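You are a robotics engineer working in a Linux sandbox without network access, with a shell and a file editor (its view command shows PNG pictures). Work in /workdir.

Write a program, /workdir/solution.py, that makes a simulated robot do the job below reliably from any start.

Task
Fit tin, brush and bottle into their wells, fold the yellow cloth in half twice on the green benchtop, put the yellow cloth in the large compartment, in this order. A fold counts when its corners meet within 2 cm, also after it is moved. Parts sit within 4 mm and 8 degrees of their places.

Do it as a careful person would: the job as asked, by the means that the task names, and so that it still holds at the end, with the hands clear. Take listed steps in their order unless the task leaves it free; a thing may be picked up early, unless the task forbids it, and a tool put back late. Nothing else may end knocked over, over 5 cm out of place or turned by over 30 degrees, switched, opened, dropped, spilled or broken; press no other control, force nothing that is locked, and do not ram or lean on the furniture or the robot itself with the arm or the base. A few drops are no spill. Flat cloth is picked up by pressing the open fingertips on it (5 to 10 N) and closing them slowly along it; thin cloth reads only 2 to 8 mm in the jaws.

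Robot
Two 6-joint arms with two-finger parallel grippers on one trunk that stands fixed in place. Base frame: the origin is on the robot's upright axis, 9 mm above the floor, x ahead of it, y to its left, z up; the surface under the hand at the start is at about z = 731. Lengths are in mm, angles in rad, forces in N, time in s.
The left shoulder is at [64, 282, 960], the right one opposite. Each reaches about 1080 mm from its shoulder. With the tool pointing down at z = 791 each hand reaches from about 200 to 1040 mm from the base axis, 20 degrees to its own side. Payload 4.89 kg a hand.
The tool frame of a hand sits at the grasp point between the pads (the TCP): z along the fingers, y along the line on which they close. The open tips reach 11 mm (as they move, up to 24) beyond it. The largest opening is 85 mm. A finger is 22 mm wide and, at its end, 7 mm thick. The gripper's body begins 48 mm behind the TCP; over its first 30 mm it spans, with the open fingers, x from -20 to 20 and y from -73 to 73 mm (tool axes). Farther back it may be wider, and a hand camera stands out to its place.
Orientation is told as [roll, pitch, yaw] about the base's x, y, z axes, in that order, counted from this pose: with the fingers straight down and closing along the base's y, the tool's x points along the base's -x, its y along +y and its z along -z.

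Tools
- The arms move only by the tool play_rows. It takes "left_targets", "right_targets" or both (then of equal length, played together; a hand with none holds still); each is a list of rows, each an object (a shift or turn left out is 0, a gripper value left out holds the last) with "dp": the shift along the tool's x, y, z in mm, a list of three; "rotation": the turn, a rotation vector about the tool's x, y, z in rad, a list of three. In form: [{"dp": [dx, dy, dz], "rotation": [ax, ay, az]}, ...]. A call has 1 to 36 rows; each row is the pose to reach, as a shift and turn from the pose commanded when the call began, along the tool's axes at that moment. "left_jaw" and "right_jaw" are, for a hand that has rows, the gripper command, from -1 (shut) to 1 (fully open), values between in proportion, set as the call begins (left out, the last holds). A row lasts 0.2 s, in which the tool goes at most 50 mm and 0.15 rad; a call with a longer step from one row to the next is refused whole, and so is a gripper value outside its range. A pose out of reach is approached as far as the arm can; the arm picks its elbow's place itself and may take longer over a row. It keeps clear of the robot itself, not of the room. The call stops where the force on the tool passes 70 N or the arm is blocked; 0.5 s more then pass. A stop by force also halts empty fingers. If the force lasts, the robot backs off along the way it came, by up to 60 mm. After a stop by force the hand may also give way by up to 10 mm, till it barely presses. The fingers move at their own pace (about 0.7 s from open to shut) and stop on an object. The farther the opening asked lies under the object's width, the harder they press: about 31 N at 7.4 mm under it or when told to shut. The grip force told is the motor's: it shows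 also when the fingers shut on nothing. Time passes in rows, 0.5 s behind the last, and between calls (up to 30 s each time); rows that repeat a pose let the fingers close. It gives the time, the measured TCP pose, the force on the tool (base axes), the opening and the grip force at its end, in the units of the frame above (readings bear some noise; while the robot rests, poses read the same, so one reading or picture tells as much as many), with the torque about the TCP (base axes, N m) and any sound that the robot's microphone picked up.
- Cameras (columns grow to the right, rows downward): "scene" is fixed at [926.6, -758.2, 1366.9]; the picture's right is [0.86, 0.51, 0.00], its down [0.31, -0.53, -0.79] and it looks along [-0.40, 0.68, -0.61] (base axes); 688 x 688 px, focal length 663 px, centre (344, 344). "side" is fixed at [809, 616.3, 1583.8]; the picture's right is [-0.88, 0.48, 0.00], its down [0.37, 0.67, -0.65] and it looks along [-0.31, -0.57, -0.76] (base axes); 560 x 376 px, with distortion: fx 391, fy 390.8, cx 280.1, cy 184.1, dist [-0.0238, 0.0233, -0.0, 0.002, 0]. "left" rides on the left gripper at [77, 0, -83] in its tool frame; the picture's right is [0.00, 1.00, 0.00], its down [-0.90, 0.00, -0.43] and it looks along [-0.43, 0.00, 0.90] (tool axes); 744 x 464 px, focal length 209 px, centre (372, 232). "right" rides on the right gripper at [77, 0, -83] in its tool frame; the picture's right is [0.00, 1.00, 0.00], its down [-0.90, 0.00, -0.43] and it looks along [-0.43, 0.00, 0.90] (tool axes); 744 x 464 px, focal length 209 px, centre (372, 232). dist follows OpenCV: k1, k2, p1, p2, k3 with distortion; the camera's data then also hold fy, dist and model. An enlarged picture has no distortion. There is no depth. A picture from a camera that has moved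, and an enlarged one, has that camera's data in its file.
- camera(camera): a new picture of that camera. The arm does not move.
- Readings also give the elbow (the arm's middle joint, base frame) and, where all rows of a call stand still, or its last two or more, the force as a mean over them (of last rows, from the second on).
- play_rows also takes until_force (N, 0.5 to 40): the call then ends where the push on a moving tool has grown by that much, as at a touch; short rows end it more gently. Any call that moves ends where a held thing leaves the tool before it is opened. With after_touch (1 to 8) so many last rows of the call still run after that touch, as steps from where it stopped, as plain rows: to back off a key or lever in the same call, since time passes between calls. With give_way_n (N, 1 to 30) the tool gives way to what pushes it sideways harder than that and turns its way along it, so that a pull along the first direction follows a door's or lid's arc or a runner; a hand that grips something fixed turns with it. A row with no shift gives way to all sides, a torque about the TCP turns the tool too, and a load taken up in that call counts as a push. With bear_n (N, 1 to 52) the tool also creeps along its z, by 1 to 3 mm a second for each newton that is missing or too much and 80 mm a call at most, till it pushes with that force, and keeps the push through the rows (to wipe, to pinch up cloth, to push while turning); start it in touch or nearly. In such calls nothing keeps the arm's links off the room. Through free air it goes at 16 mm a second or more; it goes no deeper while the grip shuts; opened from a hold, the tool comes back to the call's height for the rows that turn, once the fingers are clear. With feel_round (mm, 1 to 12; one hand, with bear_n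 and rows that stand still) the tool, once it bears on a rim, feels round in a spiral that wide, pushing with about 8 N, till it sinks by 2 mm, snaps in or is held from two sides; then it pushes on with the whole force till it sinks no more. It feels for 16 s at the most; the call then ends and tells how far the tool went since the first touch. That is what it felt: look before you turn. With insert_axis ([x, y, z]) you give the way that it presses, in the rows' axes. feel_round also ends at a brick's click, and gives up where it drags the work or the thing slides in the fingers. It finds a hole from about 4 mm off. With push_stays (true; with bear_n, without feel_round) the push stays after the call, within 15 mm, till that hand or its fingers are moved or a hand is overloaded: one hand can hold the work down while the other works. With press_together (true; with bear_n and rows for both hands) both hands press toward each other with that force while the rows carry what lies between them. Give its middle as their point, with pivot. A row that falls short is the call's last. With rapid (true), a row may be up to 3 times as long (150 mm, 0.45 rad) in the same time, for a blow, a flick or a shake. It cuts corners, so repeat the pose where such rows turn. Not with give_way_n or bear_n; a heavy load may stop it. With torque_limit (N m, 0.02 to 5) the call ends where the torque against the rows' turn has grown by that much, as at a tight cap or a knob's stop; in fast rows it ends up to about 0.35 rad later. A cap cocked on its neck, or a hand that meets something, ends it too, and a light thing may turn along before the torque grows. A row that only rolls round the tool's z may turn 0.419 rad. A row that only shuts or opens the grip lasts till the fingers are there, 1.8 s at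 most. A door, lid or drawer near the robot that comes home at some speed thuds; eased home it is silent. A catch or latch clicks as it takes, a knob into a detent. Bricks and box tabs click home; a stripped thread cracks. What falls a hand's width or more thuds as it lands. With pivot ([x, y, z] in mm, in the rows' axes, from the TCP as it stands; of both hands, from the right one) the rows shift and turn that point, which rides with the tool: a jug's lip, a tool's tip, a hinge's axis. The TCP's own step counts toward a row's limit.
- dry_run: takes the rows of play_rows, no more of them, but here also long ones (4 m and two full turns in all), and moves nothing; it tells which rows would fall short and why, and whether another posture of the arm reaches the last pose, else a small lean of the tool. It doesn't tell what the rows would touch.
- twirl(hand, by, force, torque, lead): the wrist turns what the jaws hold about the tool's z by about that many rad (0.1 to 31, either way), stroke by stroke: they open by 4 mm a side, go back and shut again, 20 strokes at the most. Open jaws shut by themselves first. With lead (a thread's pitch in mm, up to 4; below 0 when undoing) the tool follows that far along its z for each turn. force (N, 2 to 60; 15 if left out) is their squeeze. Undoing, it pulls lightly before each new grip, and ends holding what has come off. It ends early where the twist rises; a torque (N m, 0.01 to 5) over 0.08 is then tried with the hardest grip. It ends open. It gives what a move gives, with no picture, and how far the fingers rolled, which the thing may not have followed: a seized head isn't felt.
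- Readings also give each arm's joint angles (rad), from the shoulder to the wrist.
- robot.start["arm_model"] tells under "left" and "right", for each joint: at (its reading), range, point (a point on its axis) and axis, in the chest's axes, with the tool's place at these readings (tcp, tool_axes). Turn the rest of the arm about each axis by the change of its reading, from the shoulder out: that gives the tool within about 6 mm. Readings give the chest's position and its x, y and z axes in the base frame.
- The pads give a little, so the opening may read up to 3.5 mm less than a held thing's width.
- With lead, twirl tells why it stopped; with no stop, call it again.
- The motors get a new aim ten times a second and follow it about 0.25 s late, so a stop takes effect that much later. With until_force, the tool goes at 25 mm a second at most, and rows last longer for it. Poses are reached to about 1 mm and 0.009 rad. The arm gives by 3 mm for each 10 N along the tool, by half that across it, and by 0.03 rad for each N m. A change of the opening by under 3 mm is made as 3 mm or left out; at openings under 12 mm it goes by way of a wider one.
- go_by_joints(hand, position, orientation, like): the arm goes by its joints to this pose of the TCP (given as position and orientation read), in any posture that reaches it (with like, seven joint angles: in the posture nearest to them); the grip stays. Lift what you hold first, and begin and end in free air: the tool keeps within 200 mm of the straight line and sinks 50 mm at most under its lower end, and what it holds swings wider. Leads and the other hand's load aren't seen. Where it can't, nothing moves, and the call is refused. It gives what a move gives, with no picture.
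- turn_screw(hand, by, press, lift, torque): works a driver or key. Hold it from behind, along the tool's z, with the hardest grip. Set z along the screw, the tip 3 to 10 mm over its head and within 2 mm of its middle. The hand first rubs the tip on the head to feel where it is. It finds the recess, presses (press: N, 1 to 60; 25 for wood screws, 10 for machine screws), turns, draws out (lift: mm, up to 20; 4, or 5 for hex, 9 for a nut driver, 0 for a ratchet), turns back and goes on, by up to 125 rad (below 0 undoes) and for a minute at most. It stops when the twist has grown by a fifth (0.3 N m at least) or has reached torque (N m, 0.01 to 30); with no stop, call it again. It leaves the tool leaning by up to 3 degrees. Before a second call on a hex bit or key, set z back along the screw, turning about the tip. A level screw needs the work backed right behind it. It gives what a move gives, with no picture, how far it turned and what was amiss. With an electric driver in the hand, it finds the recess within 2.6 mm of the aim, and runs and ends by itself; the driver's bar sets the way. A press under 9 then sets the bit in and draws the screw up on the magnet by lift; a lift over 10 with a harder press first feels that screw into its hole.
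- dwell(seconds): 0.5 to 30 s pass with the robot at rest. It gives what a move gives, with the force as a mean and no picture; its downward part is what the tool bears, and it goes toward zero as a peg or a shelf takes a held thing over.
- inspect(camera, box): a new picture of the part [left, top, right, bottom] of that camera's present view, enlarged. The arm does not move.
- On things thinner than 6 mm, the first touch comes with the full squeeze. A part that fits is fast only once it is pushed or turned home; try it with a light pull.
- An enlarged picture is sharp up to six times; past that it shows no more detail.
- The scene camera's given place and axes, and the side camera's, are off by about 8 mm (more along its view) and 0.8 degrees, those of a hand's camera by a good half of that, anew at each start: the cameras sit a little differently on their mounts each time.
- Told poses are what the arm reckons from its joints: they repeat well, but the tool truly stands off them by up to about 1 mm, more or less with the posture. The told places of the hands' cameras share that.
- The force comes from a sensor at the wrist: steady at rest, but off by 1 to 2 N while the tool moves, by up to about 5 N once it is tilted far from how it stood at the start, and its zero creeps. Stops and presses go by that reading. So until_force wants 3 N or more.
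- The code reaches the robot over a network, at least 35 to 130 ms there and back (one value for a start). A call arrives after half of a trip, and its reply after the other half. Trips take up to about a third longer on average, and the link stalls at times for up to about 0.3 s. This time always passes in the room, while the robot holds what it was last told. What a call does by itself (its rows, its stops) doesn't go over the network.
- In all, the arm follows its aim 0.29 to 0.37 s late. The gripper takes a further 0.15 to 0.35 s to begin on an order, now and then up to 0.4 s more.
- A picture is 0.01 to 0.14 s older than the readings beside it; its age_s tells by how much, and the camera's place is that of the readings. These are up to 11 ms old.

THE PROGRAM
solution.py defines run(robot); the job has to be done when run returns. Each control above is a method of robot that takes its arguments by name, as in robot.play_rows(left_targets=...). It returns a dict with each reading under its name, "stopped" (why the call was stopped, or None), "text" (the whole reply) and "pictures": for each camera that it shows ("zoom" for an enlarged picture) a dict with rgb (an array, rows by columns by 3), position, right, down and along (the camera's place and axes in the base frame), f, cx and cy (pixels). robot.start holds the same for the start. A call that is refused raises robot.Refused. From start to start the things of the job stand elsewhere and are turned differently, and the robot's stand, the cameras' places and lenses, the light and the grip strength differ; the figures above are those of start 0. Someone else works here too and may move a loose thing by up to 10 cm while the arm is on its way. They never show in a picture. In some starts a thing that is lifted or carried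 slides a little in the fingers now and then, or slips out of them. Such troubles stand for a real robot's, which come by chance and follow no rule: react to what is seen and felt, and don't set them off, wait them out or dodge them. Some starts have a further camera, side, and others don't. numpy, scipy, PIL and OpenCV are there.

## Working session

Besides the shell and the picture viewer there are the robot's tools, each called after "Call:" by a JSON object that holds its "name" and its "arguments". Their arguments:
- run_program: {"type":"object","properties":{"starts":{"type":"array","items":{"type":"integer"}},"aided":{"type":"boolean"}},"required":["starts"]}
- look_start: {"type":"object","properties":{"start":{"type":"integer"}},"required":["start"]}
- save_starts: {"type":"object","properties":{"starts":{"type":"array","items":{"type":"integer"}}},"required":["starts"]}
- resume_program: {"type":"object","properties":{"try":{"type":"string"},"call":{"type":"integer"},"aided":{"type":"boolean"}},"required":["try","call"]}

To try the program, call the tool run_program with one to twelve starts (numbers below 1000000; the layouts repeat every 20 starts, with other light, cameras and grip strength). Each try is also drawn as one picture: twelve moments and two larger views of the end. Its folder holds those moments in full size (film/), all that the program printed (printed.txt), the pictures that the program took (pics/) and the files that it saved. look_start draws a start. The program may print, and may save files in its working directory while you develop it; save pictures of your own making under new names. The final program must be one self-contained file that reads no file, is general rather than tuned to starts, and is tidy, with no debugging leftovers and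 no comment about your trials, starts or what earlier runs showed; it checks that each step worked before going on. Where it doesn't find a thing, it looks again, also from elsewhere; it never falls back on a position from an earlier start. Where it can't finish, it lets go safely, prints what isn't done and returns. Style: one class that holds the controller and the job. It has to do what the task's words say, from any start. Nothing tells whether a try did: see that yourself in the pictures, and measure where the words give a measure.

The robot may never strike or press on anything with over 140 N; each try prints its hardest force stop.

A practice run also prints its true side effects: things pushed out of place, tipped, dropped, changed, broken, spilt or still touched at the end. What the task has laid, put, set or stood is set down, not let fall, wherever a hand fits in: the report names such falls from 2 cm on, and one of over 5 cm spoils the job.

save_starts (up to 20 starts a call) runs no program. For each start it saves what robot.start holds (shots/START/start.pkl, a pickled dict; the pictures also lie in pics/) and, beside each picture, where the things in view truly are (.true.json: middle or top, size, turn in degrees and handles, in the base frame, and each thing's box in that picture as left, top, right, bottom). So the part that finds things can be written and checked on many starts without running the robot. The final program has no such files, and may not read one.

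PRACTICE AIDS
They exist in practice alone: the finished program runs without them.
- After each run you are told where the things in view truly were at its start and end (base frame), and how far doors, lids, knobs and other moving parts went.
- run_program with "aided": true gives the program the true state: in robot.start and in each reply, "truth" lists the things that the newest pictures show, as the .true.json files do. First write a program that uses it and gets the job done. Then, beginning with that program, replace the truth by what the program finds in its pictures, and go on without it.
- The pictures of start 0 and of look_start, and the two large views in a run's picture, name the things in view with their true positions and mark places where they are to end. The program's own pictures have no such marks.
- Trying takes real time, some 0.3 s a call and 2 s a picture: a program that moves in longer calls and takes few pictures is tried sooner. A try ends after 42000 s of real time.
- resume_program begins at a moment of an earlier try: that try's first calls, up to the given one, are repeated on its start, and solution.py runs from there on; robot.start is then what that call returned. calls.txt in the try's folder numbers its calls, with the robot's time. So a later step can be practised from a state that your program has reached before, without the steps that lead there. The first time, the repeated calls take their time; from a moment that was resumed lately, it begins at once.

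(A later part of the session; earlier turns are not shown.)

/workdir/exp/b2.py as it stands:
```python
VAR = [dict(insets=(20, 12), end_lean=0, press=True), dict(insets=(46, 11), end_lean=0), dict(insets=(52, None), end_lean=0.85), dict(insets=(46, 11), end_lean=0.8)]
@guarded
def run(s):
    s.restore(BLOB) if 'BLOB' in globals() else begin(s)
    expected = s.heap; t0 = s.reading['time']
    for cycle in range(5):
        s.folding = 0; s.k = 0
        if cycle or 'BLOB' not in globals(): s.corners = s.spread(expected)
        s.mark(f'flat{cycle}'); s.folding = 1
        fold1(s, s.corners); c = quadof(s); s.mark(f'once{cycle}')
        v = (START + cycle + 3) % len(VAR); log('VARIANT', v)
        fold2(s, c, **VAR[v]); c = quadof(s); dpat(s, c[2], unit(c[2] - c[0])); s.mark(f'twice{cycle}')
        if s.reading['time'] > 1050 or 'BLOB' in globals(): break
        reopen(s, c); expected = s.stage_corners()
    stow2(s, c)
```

```bash
cd /workdir && cat src/50_spread.py
```

```text
    # ------------------------------------------------------ spreading the cloth

    def choose_stage(self):
        """The place for the spread cloth: on the bench, clear of the box and in reach of both hands."""
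        corners = cv2.boxPoints(cv2.minAreaRect(contour(self.bench)))
        angle = wrap(bearing(max(corners[1] - corners[0], corners[2] - corners[1], key=norm)) - np.pi / 2, np.pi)
        half = CLOTH_SIDE / 2

        def merit(stage):
            square = placed(rectangle((half, half)), stage)
            on_bench = min(depth_inside(self.bench, corner) for corner in square)
            off_box = -max(depth_inside(square, point) for point in resampled(self.box_outline(), 20))
            reach = min(self.spare_reach(hand, self.tip_pose(placed((ahead, SIDE[hand] * 130), stage), 0, 0, lean))
                        for hand in HANDS for ahead, lean in ((half, (0, 0)), (-half, LAYING_LEAN * heading(angle))))
            return 3 * min(on_bench - 30, 0) + min(2 * (off_box - 100), 0.1 * (100 - off_box)) + min(reach, 60)

        places = [vec(*turned((x, y), angle), angle) for x in range(400, 760, 10) for y in range(-200, 300, 20)]
        self.stage = max(places, key=merit)

    def stage_corners(self):
        return placed(rectangle((CLOTH_SIDE / 2, CLOTH_SIDE / 2)), self.stage)

    def spot_cloth(self, view, middle=(700, 0), half=(450, 900), cell=2.0):
        """The cloth's outline in a view."""
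        colours, points = self.plan_view(view, middle, half, self.bench_z + 3, cell)
        mask = self.cloth_mask(colours, points, 0.5) & ~self.region(placed(rectangle(INSERT_HALF), self.box), points)
        patches = self.blobs(ndimage.binary_opening(mask), points, least=5000)
        if not patches:
            return None
        return resampled(ndimage.gaussian_filter1d(resampled(patches[0], 1.0), 1.5, axis=0, mode="wrap"), 2.0)

    def see_cloth(self, expected):
        """The cloth's outline from above; `expected` holds points around which it should lie."""
        for _ in range(5):
            corners = cv2.boxPoints(cv2.minAreaRect(contour(expected)))
            short, long = sorted((corners[1] - corners[0], corners[2] - corners[1]), key=norm)
            middle, height = corners.mean(axis=0), np.clip(norm(short) + 170, 330, 500)
            period = np.pi if norm(long) > norm(short) + 60 else np.pi / 2
            poses = {hand: self.vantage(hand, middle, height, self.easy_yaw(hand, middle, bearing(short), period))
                     for hand in HANDS}
            hand = max(HANDS, key=lambda h: self.spare_reach(h, pose(middle, self.bench_z + 100)))
            self.travel(hand, poses[hand], OPEN, rest=2)
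            view = self.look(hand)
            outline = self.spot_cloth(view)
            if outline is None:
                expected = self.search("the cloth", self.spot_cloth)
                continue
            expected = outline
            pixels = self.project(view, outline, self.bench_z) / view["centre"]
            if pixels.min() > 0.03 and pixels[:, 0].max() < 1.97 and pixels[:, 1].max() < 1.02:
                middle, half = (outline.max(axis=0) + outline.min(axis=0)) / 2, np.ptp(outline, axis=0) / 2 + 25
                view = self.look(hand, outline + 30 * unit(outline - middle), self.bench_z)
                sharper = self.spot_cloth(view, middle, half, 1.0)
                return outline if sharper is None else sharper
        raise RuntimeError("the cloth could not be seen whole")

    @staticmethod
    def bends(outline, reach):
        """How far the outline turns left at each point, and its outward direction, over `reach` points."""
        ahead, behind = unit(np.roll(outline, -reach, axis=0) - outline), unit(outline - np.roll(outline, reach, axis=0))
        return wrap(bearing(ahead.T) - bearing(behind.T)), unit(turned(ahead + behind, -np.pi / 2))

    def cloth_tips(self, outline):
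        """The outline's points that could be corners: index and how much each looks like a true one."""
        fine, middle, wide = (self.bends(outline, reach)[0] for reach in (5, 12, 22))
        sharpness = fine + middle
        peaks = (sharpness == ndimage.maximum_filter1d(sharpness, 25, mode="wrap")) & (middle > 0.6)
        likeness = -abs(middle - 1.6) - 0.6 * abs(wide - 1.6) - 1.5 * np.maximum(1.3 - fine, 0)
        return [(index, likeness[index]) for index in np.flatnonzero(peaks)]

    def hold_pairs(self, outline):
        """Pairs of outline points to lift the cloth by, those first that look like the ends of one hem."""
        tips, pairs, count = self.cloth_tips(outline), [], len(outline)
        notches = np.maximum(-self.bends(outline, 6)[0] - 0.15, 0) / 6
        for first, first_likeness in tips:
            for second, second_likeness in tips:
                between = np.arange(first, first + (second - first) % count) % count
                length = 2.0 * len(between)
                hem = np.interp(length - CLOTH_SIDE, [-150, -40, -8, 15, 70], [-1.5, -0.6, 0, 0, -1.5])
                hem = max(hem - notches[between].sum(), -2)
                repeated = all(norm(outline[[first, second]] - spot).min() < 60 for spot in self.let_go_at)
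                if 140 < norm(outline[first] - outline[second]) < CLOTH_SIDE + 40:
                    pairs.append((first_likeness + second_likeness + hem - 0.7 * repeated, first, second))
        return [list(pair[1:]) for pair in sorted(pairs, reverse=True)]

    def pinch_pose(self, hand, point, outward, inset, away_from=None):
        """The pose whose jaws close across the cloth's rim at a point, or None if it is out of reach."""
        xy, across = point - inset * outward, turned(outward, np.pi / 2)
        yaw = self.easy_yaw(hand, xy, bearing(across))
        if away_from is not None and norm(away_from - xy) < 230 and heading(yaw) @ unit(away_from - xy) < -0.2:
            yaw = self.easy_yaw(hand, xy, yaw + np.pi, 2 * np.pi)
        q = self.reaching(hand, xy, 0, yaw, across=across)
        return q if self.spare_reach(hand, q) > 10 and abs(q[3] - yaw) < 0.01 else None

    def approaches(self, grips):
        return {hand: self.way_to(hand, drawn_back(q, 100)) + [drawn_back(q, 35)] for hand, q in grips.items()}

    def press_on(self, grips, gap, force):
        """Sets the fingertips down at these poses and presses them on the cloth."""
        for hand in HANDS:
            if hand not in grips and not self.has_cloth(hand):
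                self.withdraw(hand)
        self.move(self.approaches(grips), jaws=dict.fromkeys(grips, gap))
        self.move({hand: drawn_back(q, 6) for hand, q in grips.items()}, step=5, until_force=5)
        self.grip(dict.fromkeys(grips, gap), rows=6, bear_n=force)

    def pinch(self, grips, gap, inward=None, force=7):
        """Presses the open fingertips on the cloth and shuts them. With `inward`, they first push it that
        way by as much as the shutting draws it back. Gives the hands that hold it."""
        self.press_on(grips, gap, force)
        if inward is not None:
            self.move({hand: self.where(hand) + pose(inward * gap / 2, 0) for hand in grips}, step=5, rest=1, bear_n=force)
        if not self.grip(dict.fromkeys(grips, 0), rows=7, bear_n=force):
            self.grip(dict.fromkeys(grips, 0), bear_n=force)
        return [hand for hand in grips if self.has_cloth(hand)]

    def has_cloth(self, hand):
        return self.asked[hand] == 0 and 1.0 < self.opening(hand) < 30

    def draw_off(self, hands):
        clear = {hand: drawn_back(self.where(hand), 50) for hand in hands}
        self.move({hand: [q, at_height(q, max(q[2], self.bench_z + 130))] for hand, q in clear.items()}, step=17)

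    def release(self, hands):
        """Opens the jaws a little and draws the fingers off the cloth."""
        self.grip(dict.fromkeys(hands, 24))
        self.draw_off(hands)

    def trail(self, hand, start, end, height):
        """Draws the cloth in one hand from over start down to end, and lets go."""
        yaw = self.where(hand)[3]
        self.move({hand: [self.reaching(hand, self.fingertips(hand)[:2], height, yaw),
                          self.reaching(hand, start, height, yaw), self.reaching(hand, end, 14, yaw)]}, step=25)
        self.release([hand])

    def lay_out(self):
        """Lifts the cloth by two corners, draws it taut, and lays it on the stage. Tells whether it was laid."""
        splay = np.pi / 4
        half, start = CLOTH_SIDE / 2, {hand: self.fingertips(hand)[:2] for hand in HANDS}
        swing = wrap(self.stage[2] + np.pi / 2 - bearing(start["left"] - start["right"]))
        yaws = {hand: self.where(hand)[3] + swing for hand in HANDS}

        def holding(hand, width, ahead, height, laid=0.0, last_lean=0.0):
            yaw = yaws[hand] + wrap(self.stage[2] + np.pi / 2 - yaws[hand], np.pi) - SIDE[hand] * laid * splay
            lean = (1 - laid) * vec(0, -SIDE[hand] * splay) + laid * last_lean * heading(-SIDE[hand] * splay)
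            return self.reaching(hand, placed((ahead, SIDE[hand] * width / 2), self.stage), height, yaw,
                                 turned(lean, self.stage[2]))

        slack = max(norm(start["left"] - start["right"]) - 10, 150)
        if self.move({hand: [self.reaching(hand, start[hand], 130, self.where(hand)[3]),
                             holding(hand, slack, half + 25, 335)] for hand in HANDS}, step=25, rest=2):
            self.move({hand: holding(hand, CLOTH_SIDE + 50, half + 25, 335) for hand in HANDS}, step=5, until_force=3)
        taut = norm(self.fingertips("left") - self.fingertips("right"))
        if taut > CLOTH_SIDE + 40 or not all(map(self.has_cloth, HANDS)):
            return False
        stops = ((half + 20, 305, 0), (half - 45, 225, 0.1), (55 - half, 40, 0.9), (25 - half, 15, 1))
        for lean in LAYING_LEAN * vec(1, 0.85, 0.7, 0.45, 0):
            paths = {hand: [holding(hand, taut - 8, *stop, lean) for stop in stops] for hand in HANDS}
            if self.can_move({hand: path + [drawn_back(path[-1], 50)] for hand, path in paths.items()}):
                break
        if not self.move(paths, step=25):
            return False
        self.let_go_at = [self.fingertips(hand)[:2] for hand in HANDS]
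        self.release(HANDS)
        return True

    def lift_and_lay(self, points, outwards):
        """Takes the cloth at two points of its rim and lays it out. Tells whether the hands got there."""
        for hand in HANDS:
            self.withdraw(hand)
        for order in (1, -1):
            leftward = heading(self.stage[2] + np.pi / 2)
            chosen = dict(zip(HANDS, np.argsort(-points @ leftward)[::order]))
            grips = {hand: self.pinch_pose(hand, points[i], outwards[i], 14, points[1 - i]) for hand, i in chosen.items()}
            if (unit(points[chosen["left"]] - points[chosen["right"]]) @ leftward > -0.35
                    and all(q is not None for q in grips.values()) and self.can_move(self.approaches(grips))):
                break
        else:
            return False
        self.chosen = {hand: points[i] for hand, i in chosen.items()}
        self.let_go_at = points
        if len(self.pinch(grips, 44)) < 2:
            self.release(HANDS)
        elif not self.lay_out():
            holding = [hand for hand in HANDS if self.has_cloth(hand)][:1]
            self.release([hand for hand in HANDS if hand not in holding])
            for hand in holding:
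                self.withdraw(OTHER[hand])
                self.trail(hand, placed((0, -SIDE[hand] * 160), self.stage), placed((0, SIDE[hand] * 200), self.stage), 380)
        return True

    def loosen(self, outline):
        """One attempt at opening up the crumpled cloth. Gives points around which it lies afterwards."""
        outward, pairs = self.bends(outline, 14)[1], self.hold_pairs(outline)
        for pair in pairs[:1] if norm(outline.mean(axis=0) - self.stage[:2]) > 140 else pairs[:6]:
            if self.lift_and_lay(outline[pair], outward[pair]):
                return self.stage_corners()
        return self.fetch(outline, pairs[0] if pairs else range(0, len(outline), 10))

    def fetch(self, outline, choices):
        """Drags the cloth onto the stage by the chosen point that leads the way."""
        outward, middle = self.bends(outline, 14)[1], outline.mean(axis=0)
        way = unit(self.stage[:2] - middle)
        for index in sorted(choices, key=lambda i: -outline[i] @ way) + list(np.argsort(-outline @ way)[::8]):
            for hand in sorted(HANDS, key=lambda h: norm(self.arm_base(h) - outline[index])):
                grip = self.pinch_pose(hand, outline[index], outward[index], 14)
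                if grip is not None:
                    self.chosen = {hand: outline[index]}
                    end = self.stage[:2] + 130 * way
                    if self.pinch({hand: grip}, 44):
                        self.trail(hand, end - 30 * way, end, 25)
                        return outline + 0.6 * (end - outline[index])
                    self.release([hand])
                    return outline
        raise RuntimeError("the cloth lies out of reach")

    def cloth_corners(self, outline):
        """The corners (near right, far right, far left, near left) of the quadrilateral whose sides fit
        the outline, and how far the outline strays from it at the most."""
        corners = np.float64(cv2.boxPoints(cv2.minAreaRect(contour(outline))))
        corners = corners[np.argsort(wrap(bearing((corners - corners.mean(axis=0)).T) - self.stage[2]))]
        for _ in range(2):
            normals, offsets = [], []
            for start, end in zip(corners, np.roll(corners, -1, axis=0)):
                along, across = turned(outline - start, -bearing(end - start)).T
                on_side = (abs(along / norm(end - start) - 0.5) < 0.42) & (abs(across) < 45)
                if on_side.sum() < 10:
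                    return corners, np.inf
                dx, dy, x, y = cv2.fitLine(contour(outline[on_side]), cv2.DIST_HUBER, 0, 0.01, 0.01)[:, 0]
                normals.append((-dy, dx))
                offsets.append(dx * y - dy * x)
            corners = np.array([np.linalg.lstsq([normals[i - 1], normals[i]], [offsets[i - 1], offsets[i]], rcond=None)[0]
                                for i in range(4)])
        strays = [abs(depth_inside(corners, point)) for point in outline]
        return corners, max(strays + [abs(depth_inside(outline, corner)) for corner in corners])

    def iron(self, strokes):
        """Flattens curled hems. A stroke is a start and a direction: one fingertip pins the cloth at
        the start while the opening jaws push the other along."""
        grips = {}
        for hand, (start, outward) in strokes.items():
            across = turned(outward, np.pi / 2)
            grips[hand] = self.reaching(hand, start, 0, self.easy_yaw(hand, start, bearing(across)), 0.045 * outward, across)
        if len(grips) > 1 and not self.can_move(self.approaches(grips)):
            for hand in grips:
                self.iron({hand: strokes[hand]})
            return
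        self.press_on(grips, 0, force=6)
        for opening in range(10, 61, 10):
            self.move({hand: self.where(hand) + pose(5 * outward, 0) for hand, (_, outward) in strokes.items()},
                      jaws=dict.fromkeys(grips, opening), rest=1, bear_n=6)
        self.move({hand: [self.where(hand) + pose(-2 * outward, 6), self.where(hand) + pose(-18 * outward, 22)]
                   for hand, (_, outward) in strokes.items()}, step=7, jaws=dict.fromkeys(grips, 40), rest=1)
        self.draw_off(grips)

    def handier(self, xy):
        return max(HANDS, key=lambda hand: self.spare_reach(hand, self.tip_pose(xy, 0, 0)))

    def spread(self, expected):
        """Works the cloth until it lies flat on the stage. Gives its corners."""
        ironed = np.full(4, np.inf)
        for _ in range(30):
            outline = self.see_cloth(expected)
            corners, stray = self.cloth_corners(outline)
            square = stray < 60 and abs(norm(corners - np.roll(corners, 1, axis=0)) - CLOTH_SIDE - 3).max() < 16
            bluntness = np.array([-depth_inside(outline, corner) for corner in corners])
            tips = outline[[norm(outline - corner).argmin() for corner in corners]]
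            diagonals = unit(corners - corners.mean(axis=0))
            if square and norm(corners - self.stage_corners()).max() < 85:
                if stray < 12 and bluntness.max() < (6 if np.isinf(ironed[0]) else 8):
                    return corners
                curled = np.flatnonzero((bluntness > 6) & (bluntness < ironed - 3))
                for i in curled:
                    outward = unit(unit(corners[i] - tips[i]) + diagonals[i])
                    self.iron({self.handier(corners[i]): (corners[i] - max(60, 2 * bluntness[i] + 18) * outward, outward)})
                if len(curled):
                    expected, ironed = corners, bluntness
                    continue
            expected, ironed = self.stage_corners(), np.full(4, np.inf)
            if not (square and self.lift_and_lay(tips[1:3], diagonals[1:3])):
                expected = self.loosen(outline)
        raise RuntimeError("the cloth would not lie flat")
```

```bash
cd /workdir && cat src/60_fold.py dev.py exp/q0.py exp/q1.py b2.py
```

```text
    # ------------------------------------------------------ folding the cloth

    def fold_paths(self, fold, hands, carried, targets, splays, last_lean):
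        """For each hand the pinch near its corner and the arc from there to its target."""
        way = unit((targets - carried).sum(axis=0))
        across = turned(way, np.pi / 2)
        paths = {}
        for i, (hand, inward) in enumerate(zip(hands, (across, -across))):
            start = carried[i] + fold["insets"][i] * inward + PINCH_DEPTH * way
            end = targets[i] + fold["insets"][i] * inward + (fold["beyond"] - PINCH_DEPTH) * way
            yaw = self.easy_yaw(hand, start + CLOTH_SIDE / 3 * way, bearing(inward), 2 * np.pi)
            lean, radius = splays[i] * inward, norm(end - start) / 2
            paths[hand] = [self.reaching(hand, start - PINCH_GAP / 2 * way, 0, yaw, lean + fold["tilts"][i] * way, across)]
            paths[hand] += [self.reaching(hand, (start + end) / 2 + ahead * (end - start) / 2 - fold["stretch"] * inward,
                                          max(height * radius, fold["low"] + 13 * last_lean), yaw, lean - max(ahead, 0) * last_lean * way)
                            for ahead, height in fold["arc"]]
        return paths

    def plan_fold(self, fold, carried, targets):
        """Paths along which the two arms get past each other, with the hands as upright as can be."""
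        splays = (0.0,) if fold["carried"][0] == 2 else (0.3, 0.4, 0.5, 0.6)
        for last_lean in np.arange(fold["lean"], -0.01, -0.2):
            for splay in splays:
                for share in (0.8, 0.4):
                    for hands in (HANDS, HANDS[::-1]):
                        leans = (splay * share, splay * (1 - share)), last_lean
                        tight = self.fold_paths(fold, hands, carried, targets + 3 * unit(targets[::-1] - targets), *leans)
                        approaches = self.approaches({hand: path[0] for hand, path in tight.items()})
                        push = pose(40 * unit(targets[0] - carried[0]), 0)
                        if self.can_move({hand: approaches[hand] + path + [drawn_back(path[-1] + push, 50)]
                                          for hand, path in tight.items()}):
                            return self.fold_paths(fold, hands, carried, targets, *leans)
        return None

    def corner_shift(self, hand, corner, way, outward):
        """How far the cloth's corner, whose hems face along `way` and `outward`, lies from where it was."""
        view = self.look(hand, rectangle((75, 75)) + corner, self.bench_z)
        colours, points = self.plan_view(view, corner, 75, self.bench_z + 5, 1.0)
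        tints = self.tints(colours)
        cloth = ndimage.binary_opening(tints["warm"] & (tints["yellowness"] > 0.3), iterations=2)
        axes = np.array([way, outward])
        cells, shift = (points[cloth] - corner) @ axes.T, np.zeros(2)
        cells = cells[cells.max(axis=1) < 35]
        for axis in (0, 1, 0, 1):
            lanes = np.round(cells[:, 1 - axis] - shift[1 - axis])
            shift[axis] = np.median([cells[lanes == lane, axis].max(initial=-99) for lane in range(-36, -12)])
        return shift @ axes if abs(shift).max() < 32 else np.zeros(2)

    def fold_over(self, fold, corners):
        """Lays two corners of the cloth, one in each hand, on the other two. Tells whether both got there."""
        carried, targets = corners[fold["carried"]], corners[fold["targets"]]
        way = unit((targets - carried).sum(axis=0))
        self.move({hand: self.way_to(hand, self.rest_pose(hand)) for hand in HANDS}, step=48)
        paths = self.plan_fold(fold, carried, targets)
        if paths is None:
            return False
        for attempt in range(3):
            grips = {hand: path[0] + pose(6 * attempt * way, 0) for hand, path in paths.items() if not self.has_cloth(hand)}
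            if grips:
                self.pinch(grips, PINCH_GAP, way)
        self.move({hand: path[1] for hand, path in paths.items()}, step=6, rest=2)
        carrying = all(map(self.has_cloth, HANDS)) and self.move({hand: path[2:-2] for hand, path in paths.items()}, 15, rest=2)
        if carrying:
            for hand, target, side in zip(paths, targets, (-1, 1)):
                shift = self.corner_shift(hand, target, way, turned(way, side * np.pi / 2))
                paths[hand] = [q + pose(shift, 0) for q in paths[hand]]
            carrying = self.move({hand: path[-2:] for hand, path in paths.items()}, step=15, rest=1)
        if not carrying:
            self.move({hand: path[1] for hand, path in paths.items()}, step=15)
            self.release(HANDS)
            return False
        ends = {hand: self.fingertips(hand)[:2] for hand in paths}
        self.grip(dict.fromkeys(HANDS, 20))
        self.move({hand: path[-1] + pose((PINCH_DEPTH + 4) * way, -4) for hand, path in paths.items()}, step=5)
        self.draw_off(HANDS)
        strokes = [(end - 18 * way, way) for end in ends.values()]
        self.iron(dict(zip(ends, strokes)) if fold["carried"][0] == 2 else {"left": strokes[1]})
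        return True

    def look_at_stack(self, corners):
        """A close view of the folded cloth's open corner."""
        outward = unit(corners[3] - corners[1])
        hand = self.handier(corners[3])
        yaw = self.easy_yaw(hand, corners[3], bearing(-outward), 2 * np.pi)
        self.travel(hand, self.vantage(hand, corners[3] + 25 * outward, 200, yaw), OPEN, rest=2)
        return self.look(hand, placed(rectangle((75, 75)), vec(*(corners[3] - 25 * outward), yaw)), self.bench_z + 8)

    def slide(self, start, shift):
        """Slides the top layer of the folded cloth along under the shut fingertips."""
        hand = self.handier(start)
        self.press_on({hand: self.tip_pose(start, 8, self.easy_yaw(hand, start, bearing(shift) + np.pi / 2))}, 0, force=4)
        self.move({hand: self.where(hand) + pose(shift, 0)}, step=3, rest=2, bear_n=4)
        self.draw_off([hand])

    def pull(self, pin, way, distance):
        """One fingertip pins the lower layers beside the top one while the closing jaws draw that along."""
        hand, across = self.handier(pin), turned(way, np.pi / 2)
        self.press_on({hand: self.reaching(hand, pin - 35 * way, 4, self.easy_yaw(hand, pin, bearing(across)),
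                                           -0.02 * way, across)}, 70, force=6)
        steps = int(distance / 6) + 1
        for opening in np.linspace(70, 70 - distance, steps + 1)[1:]:
            self.move({hand: self.where(hand) + pose(way * distance / steps / 2, 0)}, jaws={hand: opening}, rest=2, bear_n=6)
        self.draw_off([hand])

    def stow(self, corners, inset=18, gap=60):
        """Takes the folded cloth by its closed corner and draws it over the rim into the large compartment."""
        outward = unit(corners[1] - corners[3])
        hold = corners[1] - inset * outward
        yaw = self.easy_yaw("right", hold, bearing(outward), 2 * np.pi)
        middle = vec(*placed(COMPARTMENT_MIDDLE, self.box), self.box[2])
        if self.pinch({"right": self.tip_pose(hold, 0, yaw)}, gap):
            self.move({"right": [self.tip_pose(hold, 45, yaw)] + [
                self.tip_pose(placed((ahead, aside), middle), height, yaw + wrap(self.box[2] + turn - yaw))
                for ahead, aside, height, turn in STOWING_WAY]}, step=15, rest=1)
        self.release(["right"])


# ---------------- development harness (not part of the final program)
import pickle, time, traceback, functools, base64, zlib
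np.set_printoptions(precision=2, suppress=True, linewidth=220)
_LOG = open('log.txt', 'w')
def log(*a):
    _LOG.write(' '.join(str(x) for x in a) + '\n'); _LOG.flush()
def brief(x):
    if isinstance(x, dict) and 'image' in x: return f"<view {x.get('n')}>"
    if isinstance(x, dict): return '{' + ', '.join(f'{k}:{brief(v)}' for k, v in x.items()) + '}'
    if isinstance(x, np.ndarray): return str(x).replace('\n', '') if x.size <= 16 else f'<{x.shape}>'
    if isinstance(x, (tuple, list)): return '(' + ', '.join(brief(v) for v in x[:8]) + ')'
    if isinstance(x, (float, np.floating)): return '%.2f' % x
    if callable(x): return 'fn'
    return str(x)
class Spy:
    def __init__(s, robot):
        s.robot = robot; s.start = robot.start; s.Refused = robot.Refused; s.n = 0; s.truth = {}; s.pic = None; s.note(robot.start)
    def note(s, r):
        for x in r.get('truth') or []: s.truth[x['name']] = x
        if r.get('pictures'): s.pic = list(r['pictures'].values())[0]
    def __getattr__(s, name):
        def call(**kw):
            r = getattr(s.robot, name)(**kw); s.n += 1; s.note(r)
            if r.get('stopped') and 'as much as was asked' not in r['stopped']: log('   STOP', s.n, r['stopped'])
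            extra = [l for l in r['text'].split('\n') if 'sound' in l or 'heard' in l or 'short' in l or 'felt' in l]
            if extra and name != 'dry_run': log('   TEXT', s.n, [l[:10] + l[l.find('('):][:75] if '(' in l else l for l in extra])
            return r
        return call
class Dev(BootCareJob):
    depth = 0
    def __init__(s, robot):
        super().__init__(Spy(robot))
    def state(s): return {k: v for k, v in s.__dict__.items() if k not in ('robot', 'reading', 'depth') and not callable(v)}
    def mark(s, tag):
        pickle.dump(dict(state=s.state(), call=s.robot.n, start={k: ({c: {a: (b if a != 'rgb' else b.shape) for a, b in p.items()} for c, p in v.items()} if k == 'pictures' else v) for k, v in s.robot.start.items() if k in ('arm_model', 'pictures')}), open(f'mark_{tag}.pk', 'wb')); log('MARK', tag, 'call', s.robot.n)
    def restore(s, blob):
        d = pickle.loads(zlib.decompress(base64.b64decode(blob))); s.__dict__.update(d['state'])
        st = dict(s.robot.start); st['arm_model'] = d['start']['arm_model']
        st['pictures'] = {c: dict(p, rgb=np.zeros(p['rgb'], np.uint8)) for c, p in d['start']['pictures'].items()}
        s.robot.start = st
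        s.reading = s.robot.dwell(seconds=0.5)
    def look(s, hand, *a, **k):
        v = super().look(hand, *a, **k); v['n'] = s.robot.n
        cv2.imwrite(f'v{s.robot.n:03d}.png', s.robot.pic['rgb'][:, :, ::-1])
        pickle.dump(dict(view={k: x for k, x in v.items() if k != 'image'}, truth=dict(s.robot.truth), state=s.state(), where={h: s.where(h) for h in HANDS}, width={h: s.opening(h) for h in HANDS}), open(f'v{s.robot.n:03d}.pkl', 'wb'))
        return v
    def true(s, key):
        for n, t in s.robot.truth.items():
            if key in n: return t
    def tell(s, key):
        t = s.true(key)
        return '' if not t else str({k: t[k] for k in ('centre', 'yaw', 'tilt', 'own_corners', 'lies_open', 'top_z', 'top') if k in t}).replace('.0', '').replace("'", '')
def trace(*names):
    for name in names:
        def make(name, f):
            @functools.wraps(f)
            def g(s, *a, **k):
                s.depth += 1
                try: r = f(s, *a, **k)
                finally: s.depth -= 1
                key = next((x for x in a if isinstance(x, str) and x in PARTS), None)
                log(' ' * s.depth + f"[{s.robot.n} {s.reading['time']:.0f}s] {name}({', '.join(brief(x) for x in a)}) -> {brief(r)}", s.tell(key) if key else '')
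                return r
            return g
        setattr(Dev, name, make(name, getattr(Dev, name)))
def guarded(f):
    def run(robot):
        s = Dev(robot); t = time.time()
        try: f(s)
        except Exception: log(traceback.format_exc()); print(traceback.format_exc().strip().split('\n')[-1][:200])
        log('END', s.reading['time'], 'real', time.time() - t, 'cpu', time.process_time())
    return run
def cheat(s):
    t = s.true('benchtop'); s.bench_z = t['top'][2]; a = np.radians(t['yaw'] + 90)
    s.bench = placed(rectangle((345, 610)), vec(*t['top'][:2], a))
    s.box = vec(*(vec(*s.true('care box')['centre'][:2]) + 103 * heading(a)), a)
    s.T = vec(*t['top'][:2], a)
def tplace(s, name):
    t = s.true(name); return vec(*t['centre'][:2], np.radians(t['yaw']))
def after(name, g):
    f = getattr(Dev, name)
    def w(s, *a, **k):
        r = f(s, *a, **k); g(s, r, *a); return r
    setattr(Dev, name, w)
def before(name, g):
    f = getattr(Dev, name)
    def w(s, *a, **k):
        g(s, *a); return f(s, *a, **k)
    setattr(Dev, name, w)
def R(s, tag):
    if getattr(s, 'folding', 0): (rel if s.folding > 1 else rel1)(s, tag)
def _bf(s, fold, c):
    s.folding = 1 if fold['carried'][0] == 2 else 2
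    if s.folding == 1: o = own(s)[:, :2]; s.order = [int(norm(o - c[i]).argmin()) for i in (3, 2, 1, 0)]; offs(s, 'flat', c)
    s.own0 = own(s)
before('fold_over', _bf)
after('fold_over', lambda s, r, *a: R(s, 'fold%d' % s.folding) if r else log('LOST'))
after('plan_fold', lambda s, r, *a: log('plan', None if r is None else brief((list(r), [norm(p[1][4:]) for p in r.values()], norm(r['left'][-1][4:] - r['left'][1][4:])))))
after('pinch', lambda s, r, G, *a: getattr(s, 'folding', 0) and (log('WIDTHS', [s.opening(h) for h in G], [s.reading[h + '_gripper_force'] for h in G]), R(s, 'pinch')))
def _cs(s, r, hand, corner, *a):
    i = norm(s.own0[:, :2] - corner).argmin(); log('  shift', hand, turned(r, -s.T[2]).round(1), 'true', turned(own(s)[i, :2] - corner, -s.T[2]).round(1), 'moved', turned((own(s) - s.own0)[i, :2], -s.T[2]).round(1))
after('corner_shift', _cs)
before('grip', lambda s, jaws, *a: list(jaws.values()) == [20, 20] and R(s, 'down'))
before('iron', lambda s, *a: R(s, 'released'))
after('slide', lambda s, r, start, shift: (log('  slide', turned(shift, -s.T[2]).round()), R(s, 'slid')))
after('stow', lambda s, r, *a: R(s, 'stowed'))
after('look_at_stack', lambda s, r, c: (pickle.dump(dict(corners=c, own=own(s)[s.order], outline=s.last), open(f'k{s.robot.n:03d}.pk', 'wb')), log('STACK', s.robot.n)))
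def true_tidy(s, c, boxed=False):
    for _ in range(2):
        s.look_at_stack(c); o = own(s)[s.order][:, :2]; err = o[:3].mean(0) - o[3]; way = unit(c[3] - c[0])
        edge = (o[:3] @ way).max(); short = edge - o[3] @ way
        if not boxed and 14 < short < 50:
            s.pull(o[3] + (short - 9) * way + 25 * unit(c[2] - c[3]), way, short); c = quadof(s)
        elif boxed and 8 < norm(err) < 50 and not _: s.slide(o[3] + 40 * unit(c[1] - c[3]), err * 1.2); c = quadof(s)
        else: break
    return c
after('pull', lambda s, r, *a: R(s, 'pulled'))
ARCS = dict(A=((-0.94, 0.2), (-0.4, 0.71), (0, 0.84), (0.4, 0.63), (0.75, 0.32), (0.88, 0.2), (1, 0)), B=FOLDING_ARC,
            C=((-0.94, 0.2), (-0.4, 0.74), (0, 0.98), (0.45, 0.78), (0.8, 0.38), (0.92, 0.2), (1, 0)))
def variant(i, n):
    arc, lean, stretch = 'ABC'[n % 3], 0.6 * (n // 3 % 2), 3 * (n // 6 % 2)
    log('VARIANT', f'{arc}{lean}/{stretch}'); return dict(FOLDS[i], arc=ARCS[arc], lean=lean, stretch=stretch * (1 - i / 2), beyond=3 * i)
def base(s): return 'base (%d %d)' % tuple(tovu(s, own(s)[s.order[0]]).round())
_R = R
def R(s, tag):
    if getattr(s, 'folding', 0): _LOG.write(''); _R(s, tag); log('     ', base(s))
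def stow_two(s, c):
    out = unit(c[1] - c[3]); holds = dict(right=c[1] - 15 * out, left=c[3] + 18 * out); half = norm(holds['right'] - holds['left']) / 2
    M = vec(*placed(COMPARTMENT_MIDDLE, s.box), s.box[2]); apart(s)
    def at(h, xy, z, a): return s.reaching(h, xy - SIDE[h] * half * heading(a), z, a + (h == 'right') * np.pi, across=None if z else heading(a))
    m, a = (holds['right'] + holds['left']) / 2, bearing(out); G = {h: at(h, m, 0, a) for h in HANDS}
    way = {h: [at(h, m, 25, a)] + [at(h, placed((v, u), M), z, M[2] + t) for v, u, z, t in ((10, 260, 55, -1.5), (0, 40, 58, -1.5), (0, 0, 54, -1.1), (0, 0, 45, -0.785), (0, 0, 13, -0.785))] for h in HANDS}
    if not s.can_move({h: s.approaches(G)[h] + way[h] for h in HANDS}): log('NO TWO'); return s.stow(c)
    if len(s.pinch(G, 60)) == 2:
        s.move({h: p[0] for h, p in way.items()}, step=6, rest=2)
        if not s.move({h: p[1:] for h, p in way.items()}, step=15, rest=1): log('LOST')
    R(s, 'laid'); s.release(HANDS); R(s, 'stowed')
def stow_variant(s, c, n):
    log('VARIANT', 'S%d' % (n % 3)); (lambda: stow_two(s, c), lambda: s.stow(c), lambda: s.stow(c, 11, 46))[n % 3]()
@guarded
def run(s):
    s.restore(BLOB) if 'BLOB' in globals() else begin(s)
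    expected = s.heap
    for cycle in range(7):
        s.folding = 0; s.k = 0
        c = s.corners = s.spread(expected) if cycle or 'BLOB' not in globals() else s.corners
        s.mark(f'flat{cycle}')
        s.fold_over(variant(0, START + 5 * cycle + 11), c); c = quadof(s); o = own(s)[s.order]
        if abs(norm(c[0] - c[1]) - 160) < 20 and norm((o[::2] - o[1::2])[:, :2]).max() < 18:
            s.mark(f'once{cycle}'); s.fold_over(variant(1, START + 7 * cycle + 5), c); c = quadof(s); s.mark(f'twice{cycle}')
            if abs(norm(c - np.roll(c, 1, 0)) - 160).max() < 30:
                c = true_tidy(s, c); stow_variant(s, c, START + START // 3 + cycle); c = quadof(s); true_tidy(s, c, True); s.mark(f'boxed{cycle}')
        if s.reading['time'] > 1700 or 'BLOB' in globals(): break
        s.folding = 0; s.picks = ''; reopen2(s); expected = s.stage_corners()
from b1 import *
import a6,time
def hems(s,view,corners,outline):
    cell=0.5
    colours,points=s.plan_view(view,corners.mean(0),np.ptp(corners,axis=0)/2+10,s.bench_z+8,cell)
    shade=np.log(colours[...,0]+colours[...,1])
    t=s.tints(colours); cloth=ndimage.binary_fill_holes(t['warm']&(t['yellowness']>0.3))&s.region(corners+5*unit(corners-corners.mean(0)),points)
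    inside=ndimage.distance_transform_edt(cloth)*cell
    w=np.float32(inside>2); fine=w*(shade-cv2.GaussianBlur(shade*w,(0,0),3)/(cv2.GaussianBlur(w,(0,0),3)+1e-6))
    offsets=np.dstack(np.mgrid[-20:21,-20:21])*cell; R=[]
    for angle in np.arange(0,np.pi,np.pi/18):
        across,along=np.moveaxis(turned(offsets,angle),-1,0); bell=np.exp(-(across/0.8)**2/2-(along/4.0)**2/2)
        r=np.hypot(*(cv2.filter2D(fine,-1,np.float32(bell*wave(1.6*across))) for wave in (np.cos,np.sin))); R.append(r/np.median(r[inside>4]))
    return np.max(R,0)*(inside>4),points,colours
def data():
    for name,s,view,k,bgr in stacks('053'): yield name,s,view,k['corners'],k['outline'],k['own']
    for f in a6.cases('043','fold2'):
        s,view,o,rgb=a6.load(f); c,_=s.cloth_corners(o['outline']); yield f.split('start')[1][:-3],s,view,c,o['outline'],o['own']
if __name__=='__main__':
  T=[]
  for name,s,view,c,outline,own in data():
    t=time.time(); E,points,colours=hems(s,view,c,outline)
    im=np.uint8(np.clip(E/10,0,1)*255)[::-1,::-1]; im=cv2.cvtColor(cv2.resize(cv2.dilate(im,np.ones((2,2))),(195,195),interpolation=cv2.INTER_AREA),cv2.COLOR_GRAY2BGR)
    cv2.putText(im,name[-8:]+' %d'%norm(own[:,None,:2]-own[None,:,:2]).max(),(2,12),0,0.45,(0,0,255),1); T.append(im)
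  print(time.time()-t); sheet(T,8)
```

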